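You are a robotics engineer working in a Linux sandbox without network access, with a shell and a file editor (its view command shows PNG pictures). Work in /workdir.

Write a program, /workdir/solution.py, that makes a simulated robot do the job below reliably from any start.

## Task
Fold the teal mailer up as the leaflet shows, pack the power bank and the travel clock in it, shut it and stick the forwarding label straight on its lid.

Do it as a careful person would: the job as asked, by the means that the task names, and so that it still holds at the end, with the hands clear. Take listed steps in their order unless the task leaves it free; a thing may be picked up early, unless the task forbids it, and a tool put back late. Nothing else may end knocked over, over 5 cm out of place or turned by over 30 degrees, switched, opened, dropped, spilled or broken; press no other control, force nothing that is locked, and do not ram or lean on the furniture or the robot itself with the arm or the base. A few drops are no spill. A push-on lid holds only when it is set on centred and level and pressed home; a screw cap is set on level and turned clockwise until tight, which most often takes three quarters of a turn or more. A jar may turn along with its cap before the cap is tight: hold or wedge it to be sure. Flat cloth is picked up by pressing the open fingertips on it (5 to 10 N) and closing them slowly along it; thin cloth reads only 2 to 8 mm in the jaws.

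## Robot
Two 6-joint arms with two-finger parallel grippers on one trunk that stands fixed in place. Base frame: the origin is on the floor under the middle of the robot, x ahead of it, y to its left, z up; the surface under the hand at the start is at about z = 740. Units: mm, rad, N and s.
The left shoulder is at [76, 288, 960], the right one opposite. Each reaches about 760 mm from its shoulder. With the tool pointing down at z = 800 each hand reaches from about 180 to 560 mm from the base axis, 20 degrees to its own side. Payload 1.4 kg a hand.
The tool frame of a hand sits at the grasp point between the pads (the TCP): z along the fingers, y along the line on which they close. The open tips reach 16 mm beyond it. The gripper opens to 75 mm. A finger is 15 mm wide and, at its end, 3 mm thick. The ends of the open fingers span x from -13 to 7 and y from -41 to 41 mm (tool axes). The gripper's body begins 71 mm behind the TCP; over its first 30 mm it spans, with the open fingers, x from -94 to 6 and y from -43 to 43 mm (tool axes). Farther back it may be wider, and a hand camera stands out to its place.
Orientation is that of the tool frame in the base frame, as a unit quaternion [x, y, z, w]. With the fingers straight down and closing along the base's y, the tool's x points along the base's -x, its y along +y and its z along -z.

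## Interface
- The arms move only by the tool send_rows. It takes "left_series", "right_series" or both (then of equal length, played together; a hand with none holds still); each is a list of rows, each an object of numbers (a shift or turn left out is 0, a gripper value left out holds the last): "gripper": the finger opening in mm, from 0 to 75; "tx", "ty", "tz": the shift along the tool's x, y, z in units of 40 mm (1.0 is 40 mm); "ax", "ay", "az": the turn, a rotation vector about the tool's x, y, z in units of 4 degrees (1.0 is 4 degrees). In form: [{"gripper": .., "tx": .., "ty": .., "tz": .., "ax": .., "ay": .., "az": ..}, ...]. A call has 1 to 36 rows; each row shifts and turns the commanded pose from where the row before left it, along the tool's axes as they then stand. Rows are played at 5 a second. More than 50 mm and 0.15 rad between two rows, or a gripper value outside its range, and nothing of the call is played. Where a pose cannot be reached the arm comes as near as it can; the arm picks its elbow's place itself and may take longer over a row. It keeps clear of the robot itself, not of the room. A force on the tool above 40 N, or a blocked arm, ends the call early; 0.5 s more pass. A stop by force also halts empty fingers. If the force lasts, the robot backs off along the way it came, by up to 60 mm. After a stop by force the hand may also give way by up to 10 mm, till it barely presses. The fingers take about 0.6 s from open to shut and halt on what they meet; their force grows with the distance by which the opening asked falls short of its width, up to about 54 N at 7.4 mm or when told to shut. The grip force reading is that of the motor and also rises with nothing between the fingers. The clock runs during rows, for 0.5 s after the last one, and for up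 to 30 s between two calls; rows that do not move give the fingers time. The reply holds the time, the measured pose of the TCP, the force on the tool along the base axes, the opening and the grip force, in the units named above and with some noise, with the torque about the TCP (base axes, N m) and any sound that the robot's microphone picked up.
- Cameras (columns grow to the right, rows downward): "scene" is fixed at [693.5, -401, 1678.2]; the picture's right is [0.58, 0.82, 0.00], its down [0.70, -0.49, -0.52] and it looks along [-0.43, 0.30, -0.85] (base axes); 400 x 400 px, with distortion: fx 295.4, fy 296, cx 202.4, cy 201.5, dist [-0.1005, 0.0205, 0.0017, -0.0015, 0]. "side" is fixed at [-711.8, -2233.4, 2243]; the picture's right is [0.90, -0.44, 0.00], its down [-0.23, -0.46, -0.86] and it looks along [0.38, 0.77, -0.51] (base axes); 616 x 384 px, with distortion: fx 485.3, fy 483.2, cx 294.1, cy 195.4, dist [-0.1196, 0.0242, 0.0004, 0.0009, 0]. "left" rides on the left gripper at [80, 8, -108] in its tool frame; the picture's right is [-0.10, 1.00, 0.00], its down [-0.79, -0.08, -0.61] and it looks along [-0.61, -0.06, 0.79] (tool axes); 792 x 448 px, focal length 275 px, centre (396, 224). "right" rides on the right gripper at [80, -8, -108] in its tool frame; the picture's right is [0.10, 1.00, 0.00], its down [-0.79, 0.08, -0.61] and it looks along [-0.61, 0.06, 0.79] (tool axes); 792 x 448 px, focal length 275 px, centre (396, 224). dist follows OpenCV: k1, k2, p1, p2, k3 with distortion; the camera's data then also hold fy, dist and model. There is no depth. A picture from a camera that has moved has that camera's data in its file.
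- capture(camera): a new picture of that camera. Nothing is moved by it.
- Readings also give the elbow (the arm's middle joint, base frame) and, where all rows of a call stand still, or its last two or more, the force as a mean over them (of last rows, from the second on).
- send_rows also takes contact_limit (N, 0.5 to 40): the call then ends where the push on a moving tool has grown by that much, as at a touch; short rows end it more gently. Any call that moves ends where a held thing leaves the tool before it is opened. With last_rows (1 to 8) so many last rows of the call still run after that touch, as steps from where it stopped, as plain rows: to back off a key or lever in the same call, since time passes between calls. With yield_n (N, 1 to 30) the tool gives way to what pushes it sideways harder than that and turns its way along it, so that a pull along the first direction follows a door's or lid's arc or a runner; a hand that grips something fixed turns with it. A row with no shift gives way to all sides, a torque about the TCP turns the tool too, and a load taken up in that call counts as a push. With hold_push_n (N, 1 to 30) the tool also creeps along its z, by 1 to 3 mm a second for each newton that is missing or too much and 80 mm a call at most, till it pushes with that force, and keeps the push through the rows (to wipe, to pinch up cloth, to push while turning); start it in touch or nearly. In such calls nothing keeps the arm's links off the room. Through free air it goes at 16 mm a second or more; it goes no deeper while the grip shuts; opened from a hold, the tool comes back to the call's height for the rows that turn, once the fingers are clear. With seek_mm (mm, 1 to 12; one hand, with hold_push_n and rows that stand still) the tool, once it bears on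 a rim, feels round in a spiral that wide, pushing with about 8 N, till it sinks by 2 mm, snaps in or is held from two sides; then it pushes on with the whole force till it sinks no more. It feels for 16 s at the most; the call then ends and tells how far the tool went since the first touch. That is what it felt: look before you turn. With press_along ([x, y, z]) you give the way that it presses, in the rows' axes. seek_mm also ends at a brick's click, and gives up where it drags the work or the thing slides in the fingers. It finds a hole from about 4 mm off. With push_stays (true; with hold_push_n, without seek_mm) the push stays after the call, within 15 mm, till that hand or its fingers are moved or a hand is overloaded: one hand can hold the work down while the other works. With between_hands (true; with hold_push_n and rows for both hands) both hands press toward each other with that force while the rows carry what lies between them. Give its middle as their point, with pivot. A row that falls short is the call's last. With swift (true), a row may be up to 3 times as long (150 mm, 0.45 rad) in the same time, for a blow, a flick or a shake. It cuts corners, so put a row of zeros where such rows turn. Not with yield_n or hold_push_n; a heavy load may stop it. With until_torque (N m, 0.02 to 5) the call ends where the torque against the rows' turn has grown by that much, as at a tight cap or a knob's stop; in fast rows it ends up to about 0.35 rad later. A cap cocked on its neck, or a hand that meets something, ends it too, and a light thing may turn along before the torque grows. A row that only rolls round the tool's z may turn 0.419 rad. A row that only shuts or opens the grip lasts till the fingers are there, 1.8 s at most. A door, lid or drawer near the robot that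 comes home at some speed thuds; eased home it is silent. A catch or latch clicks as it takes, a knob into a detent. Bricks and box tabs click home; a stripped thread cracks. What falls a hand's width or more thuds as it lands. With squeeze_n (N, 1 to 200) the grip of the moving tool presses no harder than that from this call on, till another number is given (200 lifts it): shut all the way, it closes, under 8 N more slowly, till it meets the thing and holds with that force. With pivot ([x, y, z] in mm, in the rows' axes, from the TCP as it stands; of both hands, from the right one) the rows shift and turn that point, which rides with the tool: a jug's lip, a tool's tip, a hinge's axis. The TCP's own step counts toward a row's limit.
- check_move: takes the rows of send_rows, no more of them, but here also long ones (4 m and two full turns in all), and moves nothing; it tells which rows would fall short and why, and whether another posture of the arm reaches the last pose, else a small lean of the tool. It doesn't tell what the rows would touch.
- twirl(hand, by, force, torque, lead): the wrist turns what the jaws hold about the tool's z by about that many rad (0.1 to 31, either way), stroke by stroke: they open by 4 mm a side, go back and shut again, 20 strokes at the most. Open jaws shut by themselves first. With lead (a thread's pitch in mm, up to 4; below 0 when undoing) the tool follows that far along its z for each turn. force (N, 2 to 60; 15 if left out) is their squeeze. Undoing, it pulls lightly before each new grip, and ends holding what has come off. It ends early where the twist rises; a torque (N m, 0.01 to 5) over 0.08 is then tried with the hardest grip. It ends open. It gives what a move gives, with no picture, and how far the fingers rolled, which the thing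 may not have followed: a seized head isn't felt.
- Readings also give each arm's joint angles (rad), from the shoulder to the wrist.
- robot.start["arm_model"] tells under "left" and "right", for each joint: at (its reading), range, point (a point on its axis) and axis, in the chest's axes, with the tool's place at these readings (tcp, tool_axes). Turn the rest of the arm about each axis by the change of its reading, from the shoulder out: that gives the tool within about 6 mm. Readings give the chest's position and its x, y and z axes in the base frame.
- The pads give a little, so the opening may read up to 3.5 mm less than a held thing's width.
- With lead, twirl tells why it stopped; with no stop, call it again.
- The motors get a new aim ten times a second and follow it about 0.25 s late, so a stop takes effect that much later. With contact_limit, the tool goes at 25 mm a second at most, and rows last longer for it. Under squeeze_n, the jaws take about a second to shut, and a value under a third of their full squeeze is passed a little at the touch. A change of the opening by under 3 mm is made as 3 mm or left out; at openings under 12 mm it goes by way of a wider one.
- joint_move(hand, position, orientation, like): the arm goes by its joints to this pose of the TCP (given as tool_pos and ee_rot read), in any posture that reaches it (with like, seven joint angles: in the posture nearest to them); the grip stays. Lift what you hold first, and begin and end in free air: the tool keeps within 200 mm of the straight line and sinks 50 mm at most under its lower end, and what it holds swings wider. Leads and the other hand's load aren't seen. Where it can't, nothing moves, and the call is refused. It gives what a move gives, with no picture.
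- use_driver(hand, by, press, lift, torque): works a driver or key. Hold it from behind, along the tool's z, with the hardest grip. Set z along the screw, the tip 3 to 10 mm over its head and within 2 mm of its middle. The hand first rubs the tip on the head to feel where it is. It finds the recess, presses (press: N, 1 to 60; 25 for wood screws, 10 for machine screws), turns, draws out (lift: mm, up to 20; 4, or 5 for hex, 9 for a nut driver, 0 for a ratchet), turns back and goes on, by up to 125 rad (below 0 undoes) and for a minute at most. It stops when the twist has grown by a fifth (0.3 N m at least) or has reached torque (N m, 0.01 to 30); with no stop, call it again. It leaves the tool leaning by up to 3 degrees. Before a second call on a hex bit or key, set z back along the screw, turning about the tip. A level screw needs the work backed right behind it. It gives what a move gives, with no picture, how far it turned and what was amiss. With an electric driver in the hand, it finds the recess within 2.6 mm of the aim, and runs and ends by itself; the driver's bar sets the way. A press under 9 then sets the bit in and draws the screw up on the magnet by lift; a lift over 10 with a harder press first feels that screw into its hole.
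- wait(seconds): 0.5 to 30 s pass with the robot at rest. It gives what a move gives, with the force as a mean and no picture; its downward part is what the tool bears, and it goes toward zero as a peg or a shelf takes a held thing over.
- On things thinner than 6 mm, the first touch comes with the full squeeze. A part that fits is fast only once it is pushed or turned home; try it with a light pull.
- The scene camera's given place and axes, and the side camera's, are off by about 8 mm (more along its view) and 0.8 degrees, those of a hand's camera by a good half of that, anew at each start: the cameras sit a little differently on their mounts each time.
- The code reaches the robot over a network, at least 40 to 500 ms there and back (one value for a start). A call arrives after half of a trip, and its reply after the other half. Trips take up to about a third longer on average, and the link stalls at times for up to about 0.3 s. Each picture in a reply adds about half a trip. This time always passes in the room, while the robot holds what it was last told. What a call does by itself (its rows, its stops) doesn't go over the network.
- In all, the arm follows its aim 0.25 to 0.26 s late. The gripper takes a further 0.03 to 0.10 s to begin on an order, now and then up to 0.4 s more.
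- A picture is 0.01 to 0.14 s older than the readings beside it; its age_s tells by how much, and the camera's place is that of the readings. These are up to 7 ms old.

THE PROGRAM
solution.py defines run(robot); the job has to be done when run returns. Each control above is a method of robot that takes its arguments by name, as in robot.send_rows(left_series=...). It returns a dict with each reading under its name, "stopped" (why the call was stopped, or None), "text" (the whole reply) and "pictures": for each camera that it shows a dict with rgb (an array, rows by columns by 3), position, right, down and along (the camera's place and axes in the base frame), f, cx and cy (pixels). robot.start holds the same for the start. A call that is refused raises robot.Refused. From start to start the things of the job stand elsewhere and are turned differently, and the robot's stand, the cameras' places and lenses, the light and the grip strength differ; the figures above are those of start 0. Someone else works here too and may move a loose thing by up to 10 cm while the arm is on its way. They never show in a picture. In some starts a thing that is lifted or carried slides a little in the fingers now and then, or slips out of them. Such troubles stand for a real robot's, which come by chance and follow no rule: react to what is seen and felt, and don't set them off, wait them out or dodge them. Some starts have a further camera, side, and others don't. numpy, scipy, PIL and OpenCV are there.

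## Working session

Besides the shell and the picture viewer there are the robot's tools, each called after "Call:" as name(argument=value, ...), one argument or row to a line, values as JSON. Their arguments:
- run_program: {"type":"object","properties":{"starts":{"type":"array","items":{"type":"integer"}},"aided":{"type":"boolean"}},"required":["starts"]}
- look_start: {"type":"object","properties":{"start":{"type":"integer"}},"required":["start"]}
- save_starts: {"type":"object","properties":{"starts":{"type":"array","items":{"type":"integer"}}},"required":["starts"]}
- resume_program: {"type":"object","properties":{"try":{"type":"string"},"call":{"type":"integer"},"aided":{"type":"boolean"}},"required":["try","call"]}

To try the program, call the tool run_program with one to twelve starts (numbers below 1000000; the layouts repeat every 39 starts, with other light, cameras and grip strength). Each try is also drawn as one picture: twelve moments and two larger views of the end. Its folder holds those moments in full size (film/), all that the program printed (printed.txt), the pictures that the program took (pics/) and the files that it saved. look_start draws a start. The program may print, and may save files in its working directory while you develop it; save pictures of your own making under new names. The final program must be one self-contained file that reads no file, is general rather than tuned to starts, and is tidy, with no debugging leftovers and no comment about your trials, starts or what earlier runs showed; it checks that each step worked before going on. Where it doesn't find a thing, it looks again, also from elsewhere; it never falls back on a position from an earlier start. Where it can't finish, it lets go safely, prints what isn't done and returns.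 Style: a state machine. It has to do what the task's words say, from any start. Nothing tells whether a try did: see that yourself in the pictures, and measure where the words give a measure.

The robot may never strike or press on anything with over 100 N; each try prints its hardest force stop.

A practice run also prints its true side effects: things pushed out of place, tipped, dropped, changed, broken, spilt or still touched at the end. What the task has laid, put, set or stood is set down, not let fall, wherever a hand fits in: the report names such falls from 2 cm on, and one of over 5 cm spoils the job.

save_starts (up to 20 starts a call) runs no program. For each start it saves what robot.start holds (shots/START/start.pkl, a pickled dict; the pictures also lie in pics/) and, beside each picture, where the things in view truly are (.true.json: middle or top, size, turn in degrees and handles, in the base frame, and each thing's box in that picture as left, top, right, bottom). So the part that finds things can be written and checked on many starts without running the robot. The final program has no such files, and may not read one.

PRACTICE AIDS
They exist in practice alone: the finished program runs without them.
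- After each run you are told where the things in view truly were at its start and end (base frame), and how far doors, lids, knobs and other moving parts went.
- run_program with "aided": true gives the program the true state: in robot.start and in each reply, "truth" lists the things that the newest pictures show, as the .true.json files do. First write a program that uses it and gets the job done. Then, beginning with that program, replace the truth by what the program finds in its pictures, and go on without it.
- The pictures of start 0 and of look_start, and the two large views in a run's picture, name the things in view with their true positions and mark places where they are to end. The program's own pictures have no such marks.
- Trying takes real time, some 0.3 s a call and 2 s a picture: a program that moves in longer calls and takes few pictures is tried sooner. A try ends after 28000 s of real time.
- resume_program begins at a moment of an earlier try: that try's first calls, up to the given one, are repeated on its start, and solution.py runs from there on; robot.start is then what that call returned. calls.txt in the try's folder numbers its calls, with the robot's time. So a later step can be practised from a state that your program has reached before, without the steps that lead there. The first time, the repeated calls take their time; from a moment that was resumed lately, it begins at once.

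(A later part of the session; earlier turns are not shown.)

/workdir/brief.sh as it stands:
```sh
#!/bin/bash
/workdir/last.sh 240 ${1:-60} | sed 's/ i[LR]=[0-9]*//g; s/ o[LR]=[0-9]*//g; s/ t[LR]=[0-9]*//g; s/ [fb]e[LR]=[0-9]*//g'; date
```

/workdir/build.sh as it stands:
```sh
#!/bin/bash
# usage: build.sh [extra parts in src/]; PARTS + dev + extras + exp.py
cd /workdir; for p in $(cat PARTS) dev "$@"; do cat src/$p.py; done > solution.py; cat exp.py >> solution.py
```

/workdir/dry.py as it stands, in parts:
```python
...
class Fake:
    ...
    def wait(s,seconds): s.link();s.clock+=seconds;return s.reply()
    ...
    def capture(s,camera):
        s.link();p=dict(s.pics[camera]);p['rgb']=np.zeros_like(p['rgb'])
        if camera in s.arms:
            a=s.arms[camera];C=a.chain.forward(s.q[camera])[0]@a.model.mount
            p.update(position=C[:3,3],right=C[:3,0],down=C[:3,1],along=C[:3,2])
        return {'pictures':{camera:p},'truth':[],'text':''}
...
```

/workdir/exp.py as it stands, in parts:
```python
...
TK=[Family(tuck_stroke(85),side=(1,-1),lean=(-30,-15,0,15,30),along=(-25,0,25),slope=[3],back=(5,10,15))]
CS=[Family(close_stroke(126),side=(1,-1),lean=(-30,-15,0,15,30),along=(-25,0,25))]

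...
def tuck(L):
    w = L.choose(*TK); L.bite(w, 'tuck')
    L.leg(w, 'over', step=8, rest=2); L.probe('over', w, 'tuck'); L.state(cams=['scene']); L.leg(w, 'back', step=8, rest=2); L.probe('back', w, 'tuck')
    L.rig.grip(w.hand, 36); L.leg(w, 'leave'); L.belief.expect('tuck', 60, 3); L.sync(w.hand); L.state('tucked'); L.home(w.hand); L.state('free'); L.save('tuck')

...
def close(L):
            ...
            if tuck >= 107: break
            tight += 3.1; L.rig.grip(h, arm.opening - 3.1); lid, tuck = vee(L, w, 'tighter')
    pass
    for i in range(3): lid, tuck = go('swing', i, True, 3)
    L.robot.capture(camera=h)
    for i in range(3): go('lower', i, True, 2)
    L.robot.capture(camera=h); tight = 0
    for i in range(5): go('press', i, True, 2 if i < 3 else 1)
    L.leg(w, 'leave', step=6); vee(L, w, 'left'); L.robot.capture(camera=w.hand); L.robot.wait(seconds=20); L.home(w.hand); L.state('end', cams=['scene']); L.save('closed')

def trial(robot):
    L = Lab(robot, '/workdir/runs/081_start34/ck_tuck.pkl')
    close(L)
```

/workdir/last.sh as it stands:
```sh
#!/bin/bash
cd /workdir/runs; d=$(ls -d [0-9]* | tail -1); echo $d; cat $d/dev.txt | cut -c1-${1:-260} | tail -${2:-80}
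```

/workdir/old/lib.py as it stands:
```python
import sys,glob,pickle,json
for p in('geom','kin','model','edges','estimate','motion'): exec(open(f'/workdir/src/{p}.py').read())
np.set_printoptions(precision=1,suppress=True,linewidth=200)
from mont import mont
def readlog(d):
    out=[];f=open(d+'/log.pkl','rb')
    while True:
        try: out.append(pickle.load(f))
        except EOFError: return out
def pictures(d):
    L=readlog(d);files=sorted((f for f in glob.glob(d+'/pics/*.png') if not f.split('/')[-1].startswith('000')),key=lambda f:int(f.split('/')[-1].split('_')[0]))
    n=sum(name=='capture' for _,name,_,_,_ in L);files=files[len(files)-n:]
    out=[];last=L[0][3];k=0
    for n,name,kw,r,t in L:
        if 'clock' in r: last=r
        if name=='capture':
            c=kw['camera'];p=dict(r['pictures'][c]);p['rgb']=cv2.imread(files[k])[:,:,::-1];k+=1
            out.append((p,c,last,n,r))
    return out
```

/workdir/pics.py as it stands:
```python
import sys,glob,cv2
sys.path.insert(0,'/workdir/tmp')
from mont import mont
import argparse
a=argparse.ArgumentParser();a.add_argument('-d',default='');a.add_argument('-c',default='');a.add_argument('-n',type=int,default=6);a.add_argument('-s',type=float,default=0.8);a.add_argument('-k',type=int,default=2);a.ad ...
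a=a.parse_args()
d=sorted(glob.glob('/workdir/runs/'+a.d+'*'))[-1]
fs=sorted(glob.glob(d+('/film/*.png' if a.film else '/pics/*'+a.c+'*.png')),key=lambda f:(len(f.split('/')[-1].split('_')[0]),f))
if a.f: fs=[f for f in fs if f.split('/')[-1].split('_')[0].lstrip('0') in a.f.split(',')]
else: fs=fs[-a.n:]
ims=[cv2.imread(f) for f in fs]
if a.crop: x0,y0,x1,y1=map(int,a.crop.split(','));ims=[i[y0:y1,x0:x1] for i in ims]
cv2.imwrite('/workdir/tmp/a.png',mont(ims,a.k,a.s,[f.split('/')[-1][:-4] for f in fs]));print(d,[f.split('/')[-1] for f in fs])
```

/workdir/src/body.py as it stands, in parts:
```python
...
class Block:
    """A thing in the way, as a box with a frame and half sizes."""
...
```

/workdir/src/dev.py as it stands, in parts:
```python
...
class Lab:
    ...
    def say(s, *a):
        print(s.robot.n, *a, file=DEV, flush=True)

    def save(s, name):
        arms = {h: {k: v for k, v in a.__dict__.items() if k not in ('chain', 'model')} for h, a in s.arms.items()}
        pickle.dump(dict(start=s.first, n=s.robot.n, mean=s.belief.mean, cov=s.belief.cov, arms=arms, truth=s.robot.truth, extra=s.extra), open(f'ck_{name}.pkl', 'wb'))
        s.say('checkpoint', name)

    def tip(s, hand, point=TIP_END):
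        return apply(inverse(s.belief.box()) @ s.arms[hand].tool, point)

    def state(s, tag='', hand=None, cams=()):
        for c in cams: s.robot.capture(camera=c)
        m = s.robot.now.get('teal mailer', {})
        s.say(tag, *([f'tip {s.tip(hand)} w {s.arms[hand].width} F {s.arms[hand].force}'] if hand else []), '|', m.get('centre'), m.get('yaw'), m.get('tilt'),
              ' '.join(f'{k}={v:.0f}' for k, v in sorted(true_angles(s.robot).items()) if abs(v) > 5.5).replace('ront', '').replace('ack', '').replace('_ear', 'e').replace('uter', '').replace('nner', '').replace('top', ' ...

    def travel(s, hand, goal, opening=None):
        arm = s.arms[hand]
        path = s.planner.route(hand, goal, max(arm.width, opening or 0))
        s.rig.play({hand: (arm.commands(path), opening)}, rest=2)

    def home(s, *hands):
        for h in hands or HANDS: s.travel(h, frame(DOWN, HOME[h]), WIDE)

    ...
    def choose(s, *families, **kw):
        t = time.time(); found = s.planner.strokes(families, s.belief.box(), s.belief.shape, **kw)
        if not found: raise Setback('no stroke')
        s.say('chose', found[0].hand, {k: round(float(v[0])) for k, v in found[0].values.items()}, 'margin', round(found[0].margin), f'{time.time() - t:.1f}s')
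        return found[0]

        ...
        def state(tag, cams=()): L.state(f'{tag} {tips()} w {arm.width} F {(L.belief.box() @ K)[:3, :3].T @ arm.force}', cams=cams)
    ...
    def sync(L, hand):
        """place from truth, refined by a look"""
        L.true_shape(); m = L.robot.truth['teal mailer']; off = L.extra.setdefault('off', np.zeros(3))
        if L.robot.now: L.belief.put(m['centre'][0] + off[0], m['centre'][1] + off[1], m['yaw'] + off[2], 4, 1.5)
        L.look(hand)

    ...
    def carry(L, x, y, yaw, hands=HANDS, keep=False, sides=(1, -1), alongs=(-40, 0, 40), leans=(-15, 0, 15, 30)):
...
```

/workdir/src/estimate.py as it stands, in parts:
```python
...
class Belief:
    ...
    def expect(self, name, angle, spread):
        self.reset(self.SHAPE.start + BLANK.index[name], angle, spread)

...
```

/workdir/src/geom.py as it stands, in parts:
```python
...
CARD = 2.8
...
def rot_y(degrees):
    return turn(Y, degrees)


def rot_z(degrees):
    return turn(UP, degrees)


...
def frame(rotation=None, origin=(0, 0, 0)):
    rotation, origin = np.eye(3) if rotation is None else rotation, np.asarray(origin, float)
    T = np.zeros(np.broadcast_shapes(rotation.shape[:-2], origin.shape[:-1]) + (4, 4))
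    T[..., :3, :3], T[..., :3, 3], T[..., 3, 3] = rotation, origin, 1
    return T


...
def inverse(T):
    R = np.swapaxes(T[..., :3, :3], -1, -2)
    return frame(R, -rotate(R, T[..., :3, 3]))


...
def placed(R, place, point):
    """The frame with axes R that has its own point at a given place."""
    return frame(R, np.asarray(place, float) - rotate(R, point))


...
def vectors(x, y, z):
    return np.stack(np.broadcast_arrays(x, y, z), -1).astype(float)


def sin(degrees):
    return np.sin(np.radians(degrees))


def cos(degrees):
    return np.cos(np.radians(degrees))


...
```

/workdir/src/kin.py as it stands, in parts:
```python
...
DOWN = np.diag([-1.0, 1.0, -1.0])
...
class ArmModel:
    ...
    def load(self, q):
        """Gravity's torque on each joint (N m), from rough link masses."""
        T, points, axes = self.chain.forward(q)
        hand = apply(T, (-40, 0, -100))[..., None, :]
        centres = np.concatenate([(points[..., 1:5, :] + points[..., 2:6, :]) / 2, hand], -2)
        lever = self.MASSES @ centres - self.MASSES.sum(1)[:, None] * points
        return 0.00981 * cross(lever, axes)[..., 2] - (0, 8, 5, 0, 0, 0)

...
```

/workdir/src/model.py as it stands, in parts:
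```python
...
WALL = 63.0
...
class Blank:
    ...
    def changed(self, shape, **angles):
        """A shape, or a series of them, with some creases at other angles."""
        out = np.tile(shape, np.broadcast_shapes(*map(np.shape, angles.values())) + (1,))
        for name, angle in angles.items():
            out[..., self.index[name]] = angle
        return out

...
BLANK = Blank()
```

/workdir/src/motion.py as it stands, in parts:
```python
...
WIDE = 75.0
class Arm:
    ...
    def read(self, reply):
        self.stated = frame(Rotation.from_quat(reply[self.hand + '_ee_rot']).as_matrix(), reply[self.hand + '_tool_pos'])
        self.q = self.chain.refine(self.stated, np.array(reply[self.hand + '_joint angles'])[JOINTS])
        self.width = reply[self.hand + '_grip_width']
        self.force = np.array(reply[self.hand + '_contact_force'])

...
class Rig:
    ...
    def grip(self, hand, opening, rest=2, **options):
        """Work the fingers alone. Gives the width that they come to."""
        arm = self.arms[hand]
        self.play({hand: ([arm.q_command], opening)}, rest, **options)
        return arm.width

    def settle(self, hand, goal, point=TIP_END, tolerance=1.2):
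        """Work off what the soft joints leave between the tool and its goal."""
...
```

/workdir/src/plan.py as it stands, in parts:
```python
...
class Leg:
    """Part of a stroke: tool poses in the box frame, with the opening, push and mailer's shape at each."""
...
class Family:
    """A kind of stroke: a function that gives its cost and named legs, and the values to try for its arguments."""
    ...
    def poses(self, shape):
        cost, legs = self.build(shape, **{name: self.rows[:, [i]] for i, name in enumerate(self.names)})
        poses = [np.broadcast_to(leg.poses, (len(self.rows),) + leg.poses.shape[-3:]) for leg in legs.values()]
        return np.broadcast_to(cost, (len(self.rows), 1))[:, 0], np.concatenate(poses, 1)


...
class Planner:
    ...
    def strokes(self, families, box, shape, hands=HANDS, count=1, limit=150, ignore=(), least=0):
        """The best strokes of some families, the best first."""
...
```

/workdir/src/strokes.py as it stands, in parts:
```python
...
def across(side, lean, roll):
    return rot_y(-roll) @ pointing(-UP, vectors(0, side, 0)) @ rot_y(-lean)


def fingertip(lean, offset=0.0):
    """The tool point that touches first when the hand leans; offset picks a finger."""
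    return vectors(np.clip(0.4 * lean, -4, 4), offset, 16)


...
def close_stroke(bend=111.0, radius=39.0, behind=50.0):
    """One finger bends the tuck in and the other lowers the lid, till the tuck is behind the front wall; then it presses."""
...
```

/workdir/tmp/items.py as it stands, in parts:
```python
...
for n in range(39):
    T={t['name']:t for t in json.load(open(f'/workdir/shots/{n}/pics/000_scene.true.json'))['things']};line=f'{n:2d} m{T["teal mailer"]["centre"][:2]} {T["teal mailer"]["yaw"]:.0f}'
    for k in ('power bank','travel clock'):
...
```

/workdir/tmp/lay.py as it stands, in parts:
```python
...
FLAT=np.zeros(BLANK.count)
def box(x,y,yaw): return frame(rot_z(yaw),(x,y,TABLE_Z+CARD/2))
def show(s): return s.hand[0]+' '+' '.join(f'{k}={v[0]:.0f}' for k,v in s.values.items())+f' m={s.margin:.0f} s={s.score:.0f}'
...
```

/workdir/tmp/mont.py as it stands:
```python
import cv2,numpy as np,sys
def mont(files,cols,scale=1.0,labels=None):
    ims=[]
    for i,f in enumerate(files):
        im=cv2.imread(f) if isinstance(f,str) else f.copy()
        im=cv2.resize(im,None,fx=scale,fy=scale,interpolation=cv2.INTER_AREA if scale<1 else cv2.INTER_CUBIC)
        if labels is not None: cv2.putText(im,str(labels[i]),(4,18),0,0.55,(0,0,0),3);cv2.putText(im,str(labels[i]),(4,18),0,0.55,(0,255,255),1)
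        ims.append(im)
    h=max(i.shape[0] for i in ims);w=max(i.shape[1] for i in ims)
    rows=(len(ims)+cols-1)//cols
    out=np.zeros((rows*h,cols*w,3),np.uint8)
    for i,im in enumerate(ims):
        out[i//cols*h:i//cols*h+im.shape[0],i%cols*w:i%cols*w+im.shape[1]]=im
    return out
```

```bash
cd /workdir; ./brief.sh
```

```text
084_start34
732 chose left {'side': 1, 'lean': 30, 'along': 0} margin 22 0.1s
734 look left 147 152 0.34 [410.7   2.  741.4  -0.   -0.  -56.5] true [413.0, 1.0, 741.0] -56.0
741 over1 e [ 2.8 -0.   4.3] o [5.9 0.  6.6] lid 6.9 tuck 52.3 A [  8.7   2.9 -33.2] B r 32 a 50 w 59.0 F [-0.2  6.8  1.6] [413.0, 1.0, 741.0] -56.0 0
744 over2 e [-1.8 -0.7 -5.2] o [6.7 1.  7. ] lid 9.1 tuck 54.4 A [  1.2  -1.7 -26.1] B r 36 a 54 w 59.0 F [-0.6  5.8  4.1] [413.0, 1.0, 741.0] -56.0 0
746 over3 e [-2.2 -0.2  1.2] o [5.  0.9 8. ] lid 11.2 tuck 79.6 A [-22.7  -2.  -16.1] B r 36 a 80 w 59.2 F [ 5.   0.6 -0.1] [413.0, 1.0, 741.0] -56.0 0
749 over4 e [-2.1 -2.3  2.8] o [ 1.9 -5.1  8.4] lid 13.7 tuck 99.9 A [-41.3  -1.6 -10.2] B r 37 a 97 w 59.2 F [ 3.  -5.1 -3.9] [413.0, 1.0, 741.0] -56.0 0
753 shut0 e [-1.8  1.1  0.7] o [-3.3 -2.9  5.1] lid 17.3 tuck 109.4 A [-45.9  -1.8  -3.8] B r 36 a 108 w 51.4 F [ 1.9 -6.8 -3. ] [413.0, 1.0, 741.0] -56.0 0
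756 shut1 e [-0.6  0.6 -2.1] o [-4.7 -0.4 -0.8] lid 13.7 tuck 124.3 A [-47.4  -1.3  -0.5] B r 39 a 123 w 42.6 F [ 6.2 -1.7 -0.3] [412.0, 1.0, 741.0] -56.0 0
761 swing0 e [ 1.1 -3.2  2.3] o [ -1.8 -10.2   4.4] lid 21.1 tuck 133.3 A [-53.1   0.6   1.7] B r 48 a 128 w 42.7 F [ 0.  -1.9 -2.9] [412.0, 1.0, 741.0] -56.0 0
765 swing1 e [ 0.8 -1.1 -0.4] o [  0.  -18.1   3.7] lid 30.1 tuck 133.5 A [-51.8   0.2   2.2] B r 50 a 128 w 42.7 F [-2.4  0.8 -1.6] [409.0, -1.0, 741.0] -55.0 0
769 swing2 e [ 0.7  1.5 -2. ] o [  2.  -15.9  -3.6] lid 41.5 tuck 132.8 A [-51.3   0.1   2.2] B r 50 a 128 w 42.9 F [ 4.9  4.3 -4.5] [407.0, -2.0, 741.0] -55.0 0
772 lower0 e [ 0.8  0.6 -2.3] o [  2.6 -15.4  -5.5] lid 47.9 tuck 133.4 A [-52.4   0.5   1.4] B r 50 a 129 w 42.7 F [ 5.4  0.7 -5.6] [407.0, -2.0, 741.0] -55.0 0
774 lower1 e [ 0.5  0.9 -1.9] o [  3.  -14.7  -7. ] lid 55.9 tuck 133.7 A [-52.9   0.2   1.1] B r 49 a 129 w 42.9 F [ 4.8  1.7 -5.9] [407.0, -2.0, 741.0] -55.0 0
776 lower2 e [-0.8 -0.1 -2.1] o [  2.4 -14.7  -8.7] lid 62.5 tuck 133.7 A [-52.6  -0.    1. ] B r 49 a 129 w 42.9 F [ 4.2  1.8 -5.4] [409.0, -2.0, 741.0] -55.0 0
779 press0 e [-0.8  1.2  1.2] o [  1.7 -13.7  -7.7] lid 67.2 tuck 130.7 A [-52.6  -0.3   1. ] B r 35 a 124 w 43.5 F [ 4.3  3.4 -5.5] [409.0, -2.0, 741.0] -55.0 0
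781 press1 e [-2.4  1.1 -0.2] o [ -0.2 -12.9  -7.9] lid 67.0 tuck 121.3 A [-53.4  -0.3   1.7] B r 29 a 112 w 49.4 F [ 6.   5.6 -9.4] [409.0, -4.0, 742.0] -55.0 0
784 press2 e [1.1 7.3 7. ] o [-1.9 -6.4  4.2] lid 87.7 tuck 91.9 A [-51.3   1.9  -1.1] B r 22 a 16 w 72.5 F [-2.1 -6.2  0.2] [407.0, -4.0, 741.0] -55.0 0
786 press3 e [ 1.6  6.8 -2.2] o [-0.6 -0.9  2.5] lid 89.3 tuck 90.3 A [-51.1   2.4  -0.8] B r 25 a 38 w 72.3 F [-0.3 -0.4 -5.3] [407.0, -4.0, 741.0] -55.0 0
788 press4 e [2.4 5.9 1.6] o [1.3 3.8 3.8] lid 91.5 tuck 88.1 A [-52.    2.9   0.7] B r 24 a 36 w 72.2 F [  2.9   5.1 -11.2] [407.0, -4.0, 741.0] -55.0 0
790 left lid 87.9 tuck 91.7 A [-47.   33.7 -57.8] B r 49 a -61 w 72.3 F [-1.  -4.8  0.5] [407.0, -4.0, 741.0] -55.0 0
794 end | [407.0, -4.0, 741.0] -55.0 0 b=91 f=89 lid=88 tuck=92 wingL=91 wingR=92
794 checkpoint closed
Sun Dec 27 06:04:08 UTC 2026
```

```bash
cd /workdir; python3 - <<'EOF'
import json
for n in (34,0,3,12):
    try:
        t=json.load(open(f'/workdir/shots/{n}/pics/000_scene.true.json'))['things']
        for x in t:
            if 'label' in x['name']: print(n,x)
    except Exception as e: print(e)
s=open('exp.py').read()
i=s.index('def trial(robot):')
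s=s[:i]+'''def trial(robot):
    L = Lab(robot, '/workdir/runs/083_start34/ck_closed.pkl')
    t = L.robot.truth['forwarding label']; c = np.array(t['centre']); h = 'left'
    for p, R in (((c[0] - 70, c[1], 900), rot_y(-20) @ DOWN), ((c[0] - 110, c[1] + 60, 850), rot_z(-30) @ rot_y(-55) @ DOWN), ((c[0] - 120, c[1] - 60, 830), rot_z(25) @ rot_y(-65) @ DOWN), ((c[0] - 40, c[1] + 130, 830), rot_z(-60) @ rot_y(-50) @ DOWN)):
        try: L.travel(h, frame(R, p), WIDE); L.robot.capture(camera=h); L.say(L.robot.now.get('forwarding label'))
        except Setback as e: L.say(e)
'''
open('exp.py','w').write(s)
EOF
./build.sh; python3 dry.py 34
```

```text
34 {'name': 'forwarding label', 'centre': [557.0, 295.0, 815.0], 'size': [100.0, 70.0, 0.0], 'yaw': -127.0, 'tilt': 0, 'foot_top_z': [815.0, 816.0], 'box': [222, 119, 252, 137]}
0 {'name': 'forwarding label', 'centre': [371.0, 370.0, 815.0], 'size': [100.0, 70.0, 0.0], 'yaw': -119.0, 'tilt': 0, 'foot_top_z': [815.0, 816.0], 'box': [303, 154, 334, 171]}
3 {'name': 'forwarding label', 'centre': [588.0, 305.0, 815.0], 'size': [100.0, 70.0, 0.0], 'yaw': -66.0, 'tilt': 0, 'foot_top_z': [815.0, 816.0], 'box': [246, 162, 281, 181]}
12 {'name': 'forwarding label', 'centre': [399.0, 234.0, 815.0], 'size': [100.0, 70.0, 0.0], 'yaw': -55.0, 'tilt': 0, 'foot_top_z': [815.0, 816.0], 'box': [163, 140, 196, 158]}
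dry done, clock 19
```

Call:
resume_program(
  try="083_start34",
  call=794,
  aided=true,
)

```text
start 34: the program ran to its end; ended at 1569 s after 8 calls; force stops 0; side effects: none; picture: runs/085_start34/film.png
truly, at the start (base frame, mm): teal mailer middle [417.0, -26.0, 741.0], turned -120.0 degrees; power bank middle [588.0, -297.0, 748.0], turned -177.0 degrees; teal mailer inside top [420.0, -28.0, 743.0], turned -120.0 degrees; travel clock middle [507.0, -442.0, 749.0], turned -10.0 degrees; forwarding label middle [557.0, 295.0, 815.0], turned -127.0 degrees; teal mailer right inner wall middle [323.0, -190.0, 741.0], turned to 0.0 degrees (shut 90.0, open 0.0); teal mailer right wall top middle [340.0, -161.0, 741.0], turned to -0.0 degrees (shut 90.0, open 0.0); teal mailer right outer wall middle [357.0, -130.0, 741.0], turned to -0.0 degrees (shut 90.0, open 0.0); teal mailer right front ear middle [287.0, -78.0, 741.0], turned to -0.0 degrees (shut 90.0, open 0.0); teal mailer front wall middle [341.0, 17.0, 741.0], turned to 0.0 degrees (shut 90.0, open 0.0); teal mailer right back ear middle [437.0, -165.0, 741.0], turned to -0.0 degrees (shut 90.0, open 0.0); teal mailer left front ear middle [396.0, 112.0, 741.0], turned to -0.0 degrees (shut 90.0, open 0.0); teal mailer left outer wall middle [477.0, 78.0, 741.0], turned to -0.0 degrees (shut 90.0, open 0.0); teal mailer back wall middle [493.0, -70.0, 741.0], turned to -0.0 degrees (shut 90.0, open 0.0); teal mailer right lid wing middle [519.0, -200.0, 741.0], turned to 0.0 degrees (shut 90.0, open 0.0); teal mailer left wall top middle [494.0, 108.0, 741.0], turned to -0.0 degrees (shut 90.0, open 0.0)
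truly, at the end (base frame, mm): teal mailer middle [435.0, 11.0, 741.0], turned -53.0 degrees; power bank middle [414.0, 39.0, 751.0], turned 127.0 degrees; teal mailer inside top [438.0, 13.0, 743.0], turned -53.0 degrees; travel clock middle [456.0, -10.0, 752.0], turned 126.0 degrees; forwarding label middle [557.0, 295.0, 815.0], turned -127.0 degrees; label feeder middle [596.0, 266.0, 777.0], turned -127.0 degrees; teal mailer left wall top middle [383.0, 79.0, 805.0], turned to 84.0 degrees (shut 90.0, open 0.0); teal mailer left outer wall middle [381.0, 82.0, 773.0], turned to 89.6 degrees (shut 90.0, open 0.0); teal mailer left inner wall middle [386.0, 76.0, 774.0], turned to 95.3 degrees (shut 90.0, open 0.0); teal mailer back wall middle [479.0, 45.0, 773.0], turned to 90.9 degrees (shut 90.0, open 0.0); teal mailer front wall middle [389.0, -23.0, 773.0], turned to 89.5 degrees (shut 90.0, open 0.0); teal mailer tuck flap middle [392.0, -21.0, 772.0], turned to 88.1 degrees (shut 90.0, open 0.0); teal mailer right wall top middle [486.0, -57.0, 804.0], turned to 92.4 degrees (shut 90.0, open 0.0); teal mailer right outer wall middle [488.0, -60.0, 773.0], turned to 89.6 degrees (shut 90.0, open 0.0); teal mailer right lid wing middle [481.0, -49.0, 779.0], turned to 91.9 degrees (shut 90.0, open 0.0); teal mailer lid middle [435.0, 11.0, 802.0], turned to 91.5 degrees (shut 90.0, open 0.0)
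truly, parts that move: teal mailer right inner wall turns from 90 (shut) to 0 (open) degrees: 0 at the start, 0 to 86.9 on the way, 86.9 at the end; teal mailer right wall top turns from 90 (shut) to 0 (open) degrees: -0 at the start, -0 to 92.6 on the way, 92.4 at the end; teal mailer right outer wall turns from 90 (shut) to 0 (open) degrees: -0 at the start, -0 to 89.6 on the way, 89.6 at the end; teal mailer right front ear turns from 90 (shut) to 0 (open) degrees: -0 at the start, -0 to 89.5 on the way, 89.5 at the end; teal mailer front wall turns from 90 (shut) to 0 (open) degrees: 0 at the start, 0 to 90.7 on the way, 89.5 at the end; teal mailer right back ear turns from 90 (shut) to 0 (open) degrees: -0 at the start, -0 to 89.5 on the way, 89.5 at the end; teal mailer left front ear turns from 90 (shut) to 0 (open) degrees: -0 at the start, -0 to 89.5 on the way, 89.5 at the end; teal mailer left outer wall turns from 90 (shut) to 0 (open) degrees: -0 at the start, -0 to 89.6 on the way, 89.6 at the end
```

```bash
cd /workdir; ./last.sh 400; python3 pics.py -c left -n 4 -s 1 -k 2
```

```text
085_start34
796 {'name': 'forwarding label', 'centre': [557.0, 295.0, 815.0], 'size': [100.0, 70.0, 0.0], 'yaw': -127.0, 'tilt': 0, 'foot_top_z': [815.0, 816.0]}
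798 {'name': 'forwarding label', 'centre': [557.0, 295.0, 815.0], 'size': [100.0, 70.0, 0.0], 'yaw': -127.0, 'tilt': 0, 'foot_top_z': [815.0, 816.0]}
800 {'name': 'forwarding label', 'centre': [557.0, 295.0, 815.0], 'size': [100.0, 70.0, 0.0], 'yaw': -127.0, 'tilt': 0, 'foot_top_z': [815.0, 816.0]}
802 {'name': 'forwarding label', 'centre': [557.0, 295.0, 815.0], 'size': [100.0, 70.0, 0.0], 'yaw': -127.0, 'tilt': 0, 'foot_top_z': [815.0, 816.0]}
/workdir/runs/085_start34 ['880_left.png', '882_left.png', '884_left.png', '886_left.png']
```

View /workdir/tmp/a.png

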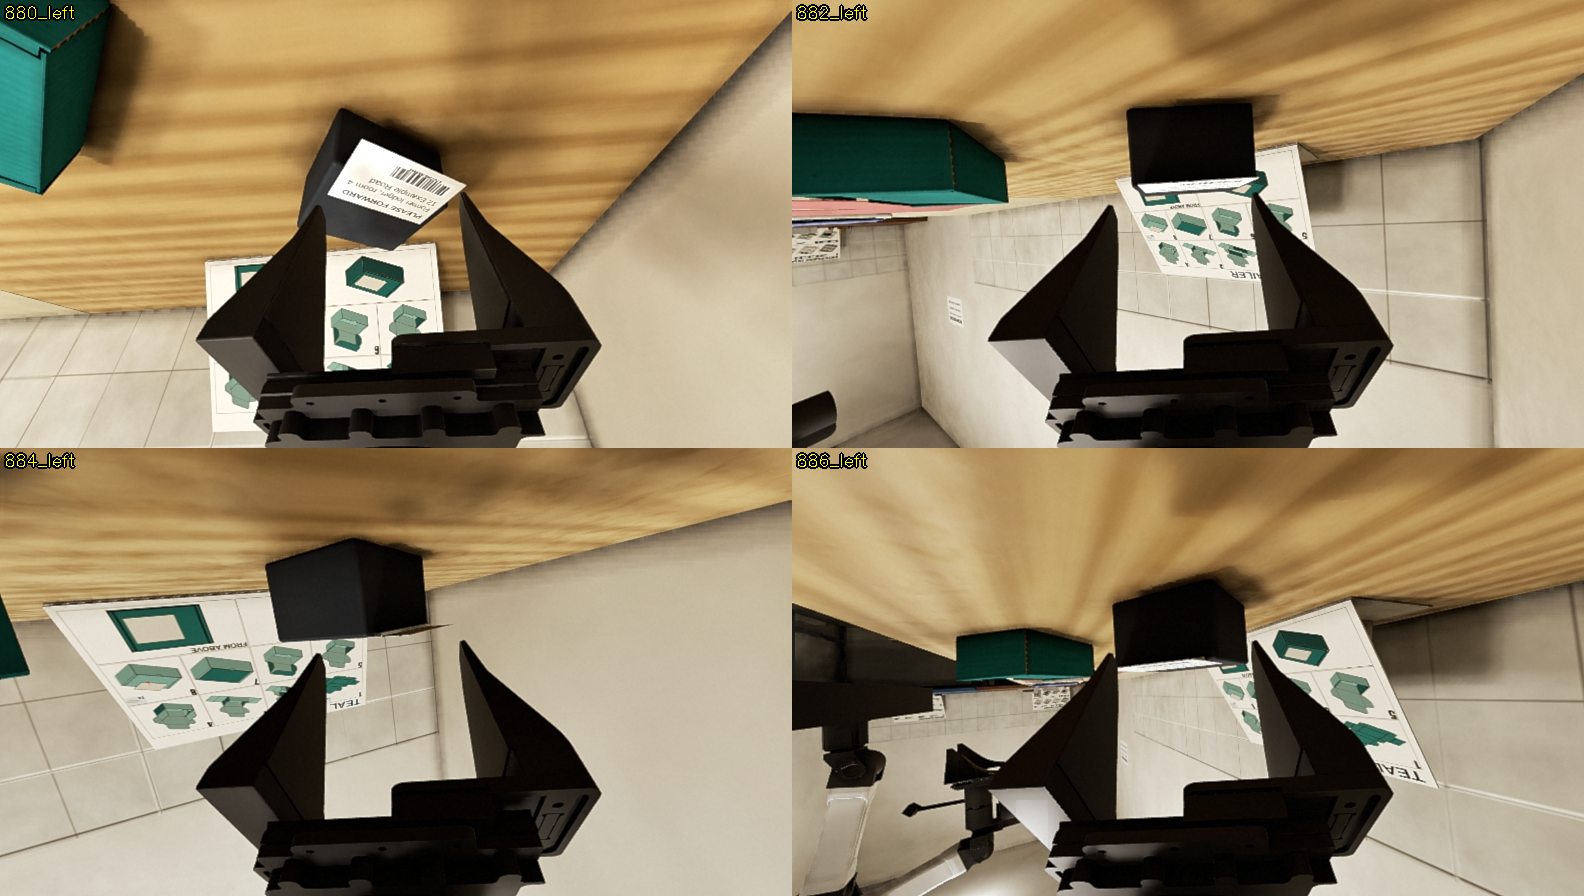

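```bash
cd /workdir; cat tmp/lib.py; python3 - <<'EOF'
import json,numpy as np,glob
for n in range(39):
    T={}
    for f in glob.glob(f'/workdir/shots/{n}/pics/000_*.true.json'):
        T.update({x['name']:x for x in json.load(open(f))['things']})
    l=T.get('forwarding label');m=T['teal mailer']
    if not l: print(n,'none');continue
    c=np.array(l['centre'][:2]);d=c-[60,300];az=np.degrees(np.arctan2(d[1],d[0]))
    f=T.get('label feeder')
    fd=np.degrees(np.arctan2(f['centre'][1]-c[1],f['centre'][0]-c[0])) if f else np.nan
    print(n,c,'r %.0f az %.0f'%(np.hypot(*d),az),'yaw',l['yaw'],'point %.0f'%(l['yaw']+90),'rel %.0f'%((l['yaw']+90-az+180)%360-180),'fd %.0f'%fd,'| mailer',m['centre'][:2],m['yaw'], '| bank',T.get('power bank',{}).get('centre',[0,0])[:2],'clock',T.get('travel clock',{}).get('centre',[0,0])[:2])
EOF
```

```text
import sys,glob,pickle,json,os
PARTS=open('/workdir/PARTS').read().split()
for p in PARTS: exec(compile(open(f'/workdir/src/{p}.py').read(),p+'.py','exec'))
np.set_printoptions(precision=1,suppress=True,linewidth=200)
from mont import mont
def readlog(d):
    out=[];f=open(d+'/log.pkl','rb')
    while True:
        try: out.append(pickle.load(f))
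        except EOFError: return out
def pictures(d):
    L=readlog(d);files=sorted((f for f in glob.glob(d+'/pics/*.png') if not f.split('/')[-1].startswith('000')),key=lambda f:int(f.split('/')[-1].split('_')[0]))
    n=sum(name=='capture' for _,name,_,_,_ in L);files=files[len(files)-n:]
    out=[];last=L[0][3];k=0
    for n,name,kw,r,t in L:
        if 'clock' in r: last=r
        if name=='capture':
            c=kw['camera'];p=dict(r['pictures'][c]);p['rgb']=cv2.imread(files[k])[:,:,::-1];k+=1
            out.append((p,c,last,n,r))
    return out
0 [371. 370.] r 319 az 13 yaw -119.0 point -29 rel -42 fd nan | mailer [290.0, 27.0] -71.0 | bank [243.0, -371.0] clock [377.0, -241.0]
1 [413. 431.] r 377 az 20 yaw -84.0 point 6 rel -14 fd nan | mailer [382.0, 100.0] -96.0 | bank [653.0, -256.0] clock [351.0, -306.0]
2 [518. 338.] r 460 az 5 yaw -56.0 point 34 rel 29 fd nan | mailer [462.0, 54.0] -120.0 | bank [536.0, -214.0] clock [294.0, -224.0]
3 [588. 305.] r 528 az 1 yaw -66.0 point 24 rel 23 fd nan | mailer [458.0, 48.0] -90.0 | bank [457.0, -260.0] clock [588.0, -161.0]
4 [298. 472.] r 294 az 36 yaw -109.0 point -19 rel -55 fd -20 | mailer [295.0, 94.0] -133.0 | bank [542.0, -280.0] clock [344.0, -200.0]
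5 [374. 431.] r 340 az 23 yaw -105.0 point -15 rel -38 fd nan | mailer [384.0, 2.0] -111.0 | bank [559.0, -241.0] clock [378.0, -275.0]
6 [415. 307.] r 355 az 1 yaw -52.0 point 38 rel 37 fd nan | mailer [368.0, -40.0] -69.0 | bank [574.0, -422.0] clock [410.0, -395.0]
7 [430. 365.] r 376 az 10 yaw -106.0 point -16 rel -26 fd -16 | mailer [417.0, 8.0] -67.0 | bank [436.0, -331.0] clock [243.0, -221.0]
8 [404. 456.] r 378 az 24 yaw -69.0 point 21 rel -3 fd nan | mailer [458.0, 80.0] 45.0 | bank [518.0, -213.0] clock [386.0, -248.0]
9 [551. 298.] r 491 az -0 yaw -84.0 point 6 rel 6 fd nan | mailer [479.0, -70.0] -103.0 | bank [702.0, -319.0] clock [575.0, -404.0]
10 [349. 339.] r 292 az 8 yaw -125.0 point -35 rel -43 fd nan | mailer [392.0, -75.0] 45.0 | bank [610.0, -389.0] clock [425.0, -365.0]
11 [273. 384.] r 229 az 22 yaw -94.0 point -4 rel -26 fd -4 | mailer [364.0, -42.0] -17.0 | bank [398.0, -447.0] clock [387.0, -299.0]
12 [399. 234.] r 345 az -11 yaw -55.0 point 35 rel 46 fd nan | mailer [288.0, -25.0] -98.0 | bank [426.0, -331.0] clock [550.0, -218.0]
13 [335. 374.] r 285 az 15 yaw -62.0 point 28 rel 13 fd nan | mailer [319.0, 43.0] -98.0 | bank [480.0, -292.0] clock [643.0, -163.0]
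14 [433. 411.] r 389 az 17 yaw -112.0 point -22 rel -39 fd nan | mailer [329.0, 78.0] -43.0 | bank [543.0, -220.0] clock [297.0, -249.0]
15 [330. 414.] r 293 az 23 yaw -68.0 point 22 rel -1 fd nan | mailer [446.0, 79.0] -3.0 | bank [509.0, -249.0] clock [343.0, -341.0]
16 [543. 396.] r 492 az 11 yaw -95.0 point -5 rel -16 fd nan | mailer [461.0, 49.0] -101.0 | bank [460.0, -263.0] clock [686.0, -264.0]
17 [368. 493.] r 363 az 32 yaw -123.0 point -33 rel -65 fd nan | mailer [340.0, 125.0] -151.0 | bank [374.0, -309.0] clock [254.0, -141.0]
18 [293. 383.] r 247 az 20 yaw -120.0 point -30 rel -50 fd nan | mailer [365.0, 21.0] -35.0 | bank [504.0, -402.0] clock [326.0, -241.0]
19 [551. 350.] r 494 az 6 yaw -109.0 point -19 rel -25 fd nan | mailer [400.0, 108.0] 175.0 | bank [579.0, -174.0] clock [351.0, -274.0]
20 [613. 314.] r 553 az 1 yaw -115.0 point -25 rel -26 fd nan | mailer [416.0, 50.0] -107.0 | bank [567.0, -238.0] clock [681.0, -166.0]
21 [271. 440.] r 253 az 34 yaw -68.0 point 22 rel -12 fd nan | mailer [359.0, -44.0] -7.0 | bank [381.0, -235.0] clock [233.0, -259.0]
22 [445. 377.] r 393 az 11 yaw -94.0 point -4 rel -15 fd -4 | mailer [366.0, 197.0] 163.0 | bank [421.0, -286.0] clock [274.0, -292.0]
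23 [397. 482.] r 383 az 28 yaw -98.0 point -8 rel -36 fd nan | mailer [295.0, 163.0] -92.0 | bank [360.0, -89.0] clock [477.0, -44.0]
24 [595. 299.] r 535 az -0 yaw -96.0 point -6 rel -6 fd nan | mailer [384.0, -31.0] -106.0 | bank [515.0, -336.0] clock [399.0, -296.0]
25 [511. 358.] r 455 az 7 yaw -93.0 point -3 rel -10 fd -4 | mailer [466.0, 130.0] -158.0 | bank [556.0, -201.0] clock [391.0, -182.0]
26 [394. 299.] r 334 az -0 yaw -92.0 point -2 rel -2 fd nan | mailer [529.0, -103.0] 110.0 | bank [565.0, -385.0] clock [416.0, -341.0]
27 [633. 386.] r 579 az 9 yaw -85.0 point 5 rel -4 fd nan | mailer [419.0, 38.0] -66.0 | bank [486.0, -333.0] clock [607.0, -186.0]
28 [481. 314.] r 421 az 2 yaw -80.0 point 10 rel 8 fd nan | mailer [448.0, -4.0] -83.0 | bank [649.0, -199.0] clock [608.0, -341.0]
29 [510. 161.] r 471 az -17 yaw -101.0 point -11 rel 6 fd nan | mailer [335.0, -11.0] -104.0 | bank [290.0, -408.0] clock [512.0, -321.0]
30 [448. 387.] r 398 az 13 yaw -103.0 point -13 rel -26 fd nan | mailer [427.0, -73.0] -93.0 | bank [673.0, -256.0] clock [545.0, -278.0]
31 [521. 319.] r 461 az 2 yaw -84.0 point 6 rel 4 fd nan | mailer [352.0, -17.0] -76.0 | bank [556.0, -159.0] clock [563.0, -282.0]
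32 [524. 448.] r 487 az 18 yaw -112.0 point -22 rel -40 fd nan | mailer [332.0, 161.0] -120.0 | bank [474.0, -108.0] clock [330.0, -201.0]
33 [484. 396.] r 435 az 13 yaw -89.0 point 1 rel -12 fd nan | mailer [349.0, 77.0] -118.0 | bank [413.0, -165.0] clock [278.0, -231.0]
34 [557. 295.] r 497 az -1 yaw -127.0 point -37 rel -36 fd nan | mailer [417.0, -26.0] -120.0 | bank [588.0, -297.0] clock [507.0, -442.0]
35 [494. 319.] r 434 az 3 yaw -63.0 point 27 rel 24 fd nan | mailer [391.0, -80.0] 40.0 | bank [301.0, -326.0] clock [493.0, -264.0]
36 [403. 357.] r 348 az 9 yaw -72.0 point 18 rel 9 fd 18 | mailer [438.0, 11.0] -87.0 | bank [653.0, -282.0] clock [426.0, -262.0]
37 [504. 278.] r 445 az -3 yaw -104.0 point -14 rel -11 fd nan | mailer [377.0, 9.0] -84.0 | bank [685.0, -129.0] clock [367.0, -344.0]
38 [617. 310.] r 557 az 1 yaw -62.0 point 28 rel 27 fd nan | mailer [387.0, 95.0] -94.0 | bank [583.0, -214.0] clock [637.0, -88.0]
```

```bash
cd /workdir; cat >> src/strokes.py <<'EOF'


LABEL = np.array([35.0, 50.0])
LID_TOP = WALL + CARD / 2


def label_grip(side, lean, slope, place):
    return placed(across(side, lean, slope - 90), place, fingertip(lean))


def peel_stroke(edge, depth=15.0):
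    """A hand takes the label by its overhang and peels it off; edge is the frame of that edge, x pointing off it."""
    def build(shape, side, lean, slope):
        def leg(out, up, opening):
            return Leg(edge @ label_grip(side, lean, slope, vectors(out - depth, 0, up)), opening, shape, fingertip(lean))
        way = np.array([70, 32])
        return 0.3 * (slope - 25) + 0.1 * np.abs(lean), {
            'near': leg(way * cos(slope), way * sin(slope), 44.0), 'in': leg(np.zeros(1), 0, 44.0),
            'peel': leg(np.array([0, -8, -16, -10]), np.array([12, 30, 55, 90]), 0.0)}
    return build


def lay_stroke(x, depth=15.0):
    """A hand lays the label on the lid, far edge first, and draws its finger out from under it."""
    free = 2 * LABEL[0] - depth

    def build(shape, facing, side, lean, slope):
        far = frame(rot_z(facing), (x, 2, LID_TOP)) @ frame(None, (-LABEL[0], 0, 0))

        def leg(out, up, opening):
            return Leg(far @ label_grip(side, lean, slope, vectors(out, 0, up)), opening, shape, fingertip(lean), ('lid', 'tuck', 'back', 'front'))
        down = slope * np.array([1, 0.7, 0.4, 0])
        return 0.3 * (slope - 20), {
            'near': leg(free * cos(slope), free * sin(slope) + np.array([45, 14]), 0.0),
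            'down': leg(free * cos(down), np.maximum(free * sin(down), 4), 0.0),
            'out': leg(free + np.array([2, 20, 45, 60]), np.array([7, 7, 12, 45]), 10.0)}
    return build
EOF
cat > tmp/labmap.py <<'EOF'
from lay import *
SHUT=BLANK.changed(FLAT,**{n:90. for n in BLANK.names if n!='floor'})
for n in range(39):
    T={}
    for f in glob.glob(f'/workdir/shots/{n}/pics/000_*.true.json'): T.update({x['name']:x for x in json.load(open(f))['things']})
    t=T['forwarding label'];bx=box(420,-40,-135)
    P.blocks['feeder']=Block(frame(rot_z(t['yaw']+90),t['centre'])@frame(None,(49,0,-38)),(60,60,37))
    edge=inverse(bx)@frame(rot_z(t['yaw']-90),t['centre'])@frame(None,(35,0,0))
    r=P.strokes([Family(peel_stroke(edge),side=(1,-1),lean=(-40,-20,0,20,40),slope=(20,25,30,35,40,50,60))],bx,SHUT,count=1,limit=400)
    print(n,t['centre'],show(r[0]) if r else None)
del P.blocks['feeder']
yaws=range(-180,0,15)
print('     ',' '.join(f'{y:5d}' for y in yaws))
for x,y in ((300,0),(360,0),(420,0),(480,0),(360,-80),(420,-80),(420,80)):
  for side in (1,-1):
    print(x,y,side,' '.join((lambda r:f"{r[0].values['slope'][0]:3.0f}/{r[0].margin:2.0f}" if r else '     .')(P.strokes([Family(lay_stroke(12),facing=(90,-90),side=[side],lean=[0],slope=(20,25,30,35,40,50))],box(x,y,yw),SHUT,['left'])) for yw in yaws))
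EOF
cd tmp; python3 labmap.py
```

```text
0 [371.0, 370.0, 815.0] l side=1 lean=0 slope=30 m=22 s=12
1 [413.0, 431.0, 815.0] l side=1 lean=-20 slope=20 m=15 s=14
2 [518.0, 338.0, 815.0] l side=-1 lean=0 slope=20 m=26 s=16
3 [588.0, 305.0, 815.0] l side=-1 lean=0 slope=20 m=29 s=16
4 [298.0, 472.0, 815.0] l side=1 lean=0 slope=35 m=15 s=11
5 [374.0, 431.0, 815.0] l side=1 lean=0 slope=25 m=14 s=14
6 [415.0, 307.0, 815.0] r side=1 lean=0 slope=20 m=15 s=16
7 [430.0, 365.0, 815.0] l side=1 lean=0 slope=20 m=15 s=16
8 [404.0, 456.0, 815.0] l side=-1 lean=-40 slope=20 m=13 s=10
9 [551.0, 298.0, 815.0] l side=1 lean=0 slope=25 m=16 s=14
10 [349.0, 339.0, 815.0] l side=1 lean=0 slope=30 m=14 s=12
11 [273.0, 384.0, 815.0] l side=1 lean=0 slope=60 m=10 s=-0
12 [399.0, 234.0, 815.0] l side=-1 lean=0 slope=25 m=17 s=14
13 [335.0, 374.0, 815.0] l side=-1 lean=-20 slope=30 m=16 s=10
14 [433.0, 411.0, 815.0] l side=1 lean=0 slope=20 m=14 s=16
15 [330.0, 414.0, 815.0] l side=-1 lean=-40 slope=30 m=15 s=8
16 [543.0, 396.0, 815.0] l side=1 lean=0 slope=20 m=22 s=16
17 [368.0, 493.0, 815.0] l side=1 lean=0 slope=20 m=13 s=14
18 [293.0, 383.0, 815.0] l side=1 lean=-20 slope=30 m=14 s=10
19 [551.0, 350.0, 815.0] l side=1 lean=0 slope=20 m=29 s=16
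20 [613.0, 314.0, 815.0] l side=1 lean=0 slope=20 m=29 s=16
21 [271.0, 440.0, 815.0] l side=-1 lean=-40 slope=50 m=12 s=0
22 [445.0, 377.0, 815.0] l side=1 lean=-20 slope=20 m=16 s=14
23 [397.0, 482.0, 815.0] l side=1 lean=0 slope=25 m=20 s=14
24 [595.0, 299.0, 815.0] l side=1 lean=0 slope=20 m=17 s=16
25 [511.0, 358.0, 815.0] l side=1 lean=0 slope=25 m=15 s=14
26 [394.0, 299.0, 815.0] l side=1 lean=-40 slope=30 m=15 s=8
27 [633.0, 386.0, 815.0] l side=1 lean=0 slope=20 m=23 s=16
28 [481.0, 314.0, 815.0] l side=-1 lean=-20 slope=20 m=18 s=14
29 [510.0, 161.0, 815.0] l side=-1 lean=0 slope=25 m=16 s=14
30 [448.0, 387.0, 815.0] l side=1 lean=0 slope=20 m=18 s=16
31 [521.0, 319.0, 815.0] l side=-1 lean=-20 slope=20 m=20 s=14
32 [524.0, 448.0, 815.0] l side=1 lean=0 slope=20 m=19 s=16
33 [484.0, 396.0, 815.0] l side=1 lean=-20 slope=20 m=23 s=14
34 [557.0, 295.0, 815.0] l side=1 lean=0 slope=20 m=22 s=16
35 [494.0, 319.0, 815.0] l side=-1 lean=0 slope=20 m=23 s=16
36 [403.0, 357.0, 815.0] l side=-1 lean=-20 slope=30 m=14 s=10
37 [504.0, 278.0, 815.0] l side=1 lean=0 slope=25 m=14 s=14
38 [617.0, 310.0, 815.0] l side=-1 lean=0 slope=20 m=29 s=16
       -180  -165  -150  -135  -120  -105   -90   -75   -60   -45   -30   -15
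300 0 1  20/14  40/19  50/18  50/13      .      .      .      .      .  50/ 6  30/16  25/17
300 0 -1      .      .      .      .      .      .      .      .  50/ 4      .      .      .
360 0 1  20/14  20/24  30/14  40/14  40/13      .      .      .      .      .  50/13  25/17
360 0 -1      .  20/ 3  40/12  50/11  50/ 8  50/15  35/13  35/17  50/14      .      .      .
420 0 1  20/13  20/23  20/18  25/14  30/15  20/ 6      .      .      .      .      .  25/13
420 0 -1      .      .  25/12  30/15  25/15  30/28  25/13  25/18  35/ 5      .      .      .
480 0 1  20/13  20/22  20/30  20/14  25/20  20/15      .      .      .      .      .      .
480 0 -1      .      .  20/14  25/19  20/14  20/24  20/24  20/15      .      .      .      .
360 -80 1  20/21  20/24  30/15  35/15  35/ 7      .      .      .      .      .  35/ 2  25/17
360 -80 -1      .  25/12  30/13  50/11  50/ 8  50/14  35/13  35/ 7      .      .      .      .
420 -80 1  20/19  20/31  20/18  25/22  20/13  20/ 5      .      .      .      .      .  25/16
420 -80 -1      .  20/11  25/21  25/24  25/15  30/28  25/13  20/ 6      .      .      .      .
420 80 1  25/17  20/14  20/23  30/13  40/13  35/10      .      .      .      .      .  50/16
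420 80 -1      .      .  25/ 2  40/11  40/15  30/20  25/13  25/18  25/17  50/12      .      .
```

```bash
cd /workdir; python3 - <<'EOF'
s=open('exp.py').read()
s=s.replace("close_stroke(126)","close_stroke(116, 37)")
i=s.index('def trial(robot):')
s=s[:i]+'''def label(L):
    t = L.robot.truth['forwarding label']; c = np.array(t['centre']) + (-2, 1, 0); h = 'left'; arm = L.arms[h]
    L.planner.blocks['feeder'] = Block(frame(rot_z(t['yaw'] + 90), c) @ frame(None, (49, 0, -38)), (60, 60, 37))
    edge = inverse(L.belief.box()) @ frame(rot_z(t['yaw'] - 90), c) @ frame(None, (35, 0, 0))
    w = L.choose(Family(peel_stroke(edge), side=[1], lean=[0], slope=[25]), hands=[h])
    def see(tag, *cams):
        for cam in cams: L.robot.capture(camera=cam)
        L.say(tag, 'tip', L.tip(h), arm.width, arm.force, L.robot.now.get('forwarding label'))
    near = w.legs['near']; L.travel(h, L.belief.box() @ near.poses[0], near.openings[0]); L.leg(w, 'near', part=slice(1, 2), rest=1); L.rig.settle(h, L.belief.box() @ near.poses[1], near.point)
    L.leg(w, 'in', step=6, rest=1); L.rig.settle(h, L.belief.box() @ w.legs['in'].poses[0], near.point); see('in', h)
    L.rig.grip(h, 0, rest=4); see('shut', h)
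    for i in range(4): L.leg(w, 'peel', part=slice(i, i + 1), step=5, rest=1); see('peel', h if i % 2 else 'scene')
    L.save('peeled')
    w = L.choose(Family(lay_stroke(12), facing=(90, -90), side=[1], lean=[0], slope=(20, 25, 30, 35)), hands=[h])
    near = w.legs['near']; L.travel(h, L.belief.box() @ near.poses[0], 0); L.rig.settle(h, L.belief.box() @ near.poses[0], near.point)
    L.travel('right', frame(rot_z(45) @ rot_y(-25) @ DOWN, L.belief.box()[:3, 3] + (20, -170, 110)), WIDE); see('near', 'right'); L.save('above')
    L.leg(w, 'near', part=slice(1, 2), rest=1); L.rig.settle(h, L.belief.box() @ near.poses[1], near.point); see('near', 'right')
    for i in range(4): L.leg(w, 'down', part=slice(i, i + 1), step=4, rest=1); L.rig.settle(h, L.belief.box() @ w.legs['down'].poses[i], near.point, 2); see('down', 'right')
    L.save('laid')
    L.rig.grip(h, 10, rest=2); see('open', 'right')
    for i in range(4): L.leg(w, 'out', part=slice(i, i + 1), step=5, rest=1); see('out', 'right')
    L.home(); L.state('end', cams=['scene']); L.save('labelled')

def trial(robot):
    L = Lab(robot, '/workdir/runs/077_start34/ck_wingL.pkl')
    L.home(L.carry(420, -40, -135)); tuck(L); close(L); L.belief.expect('lid', 90, 1); L.belief.expect('tuck', 90, 1); label(L)
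'''
s=s.replace("L.state('end', cams=['scene']); L.save('closed')","L.state('end', cams=['scene']); L.save('closed')")
s=s.replace("L.robot.capture(camera=w.hand); L.robot.wait(seconds=20); L.home(w.hand)","L.sync(w.hand); L.home(w.hand)")
open('exp.py','w').write(s)
EOF
./build.sh; python3 dry.py 34
```

```text
714 chose right {'side': -1, 'lean': 30, 'along': -25, 'slope': 3, 'back': 10} margin 17 0.1s
734 chose right {'side': -1, 'lean': 30, 'along': 0} margin 21 0.0s
799 chose left {'side': 1, 'lean': 0, 'slope': 25} margin 25 0.0s
813 chose left {'facing': -90, 'side': 1, 'lean': 0, 'slope': 25} margin 18 0.0s
dry done, clock 189
```

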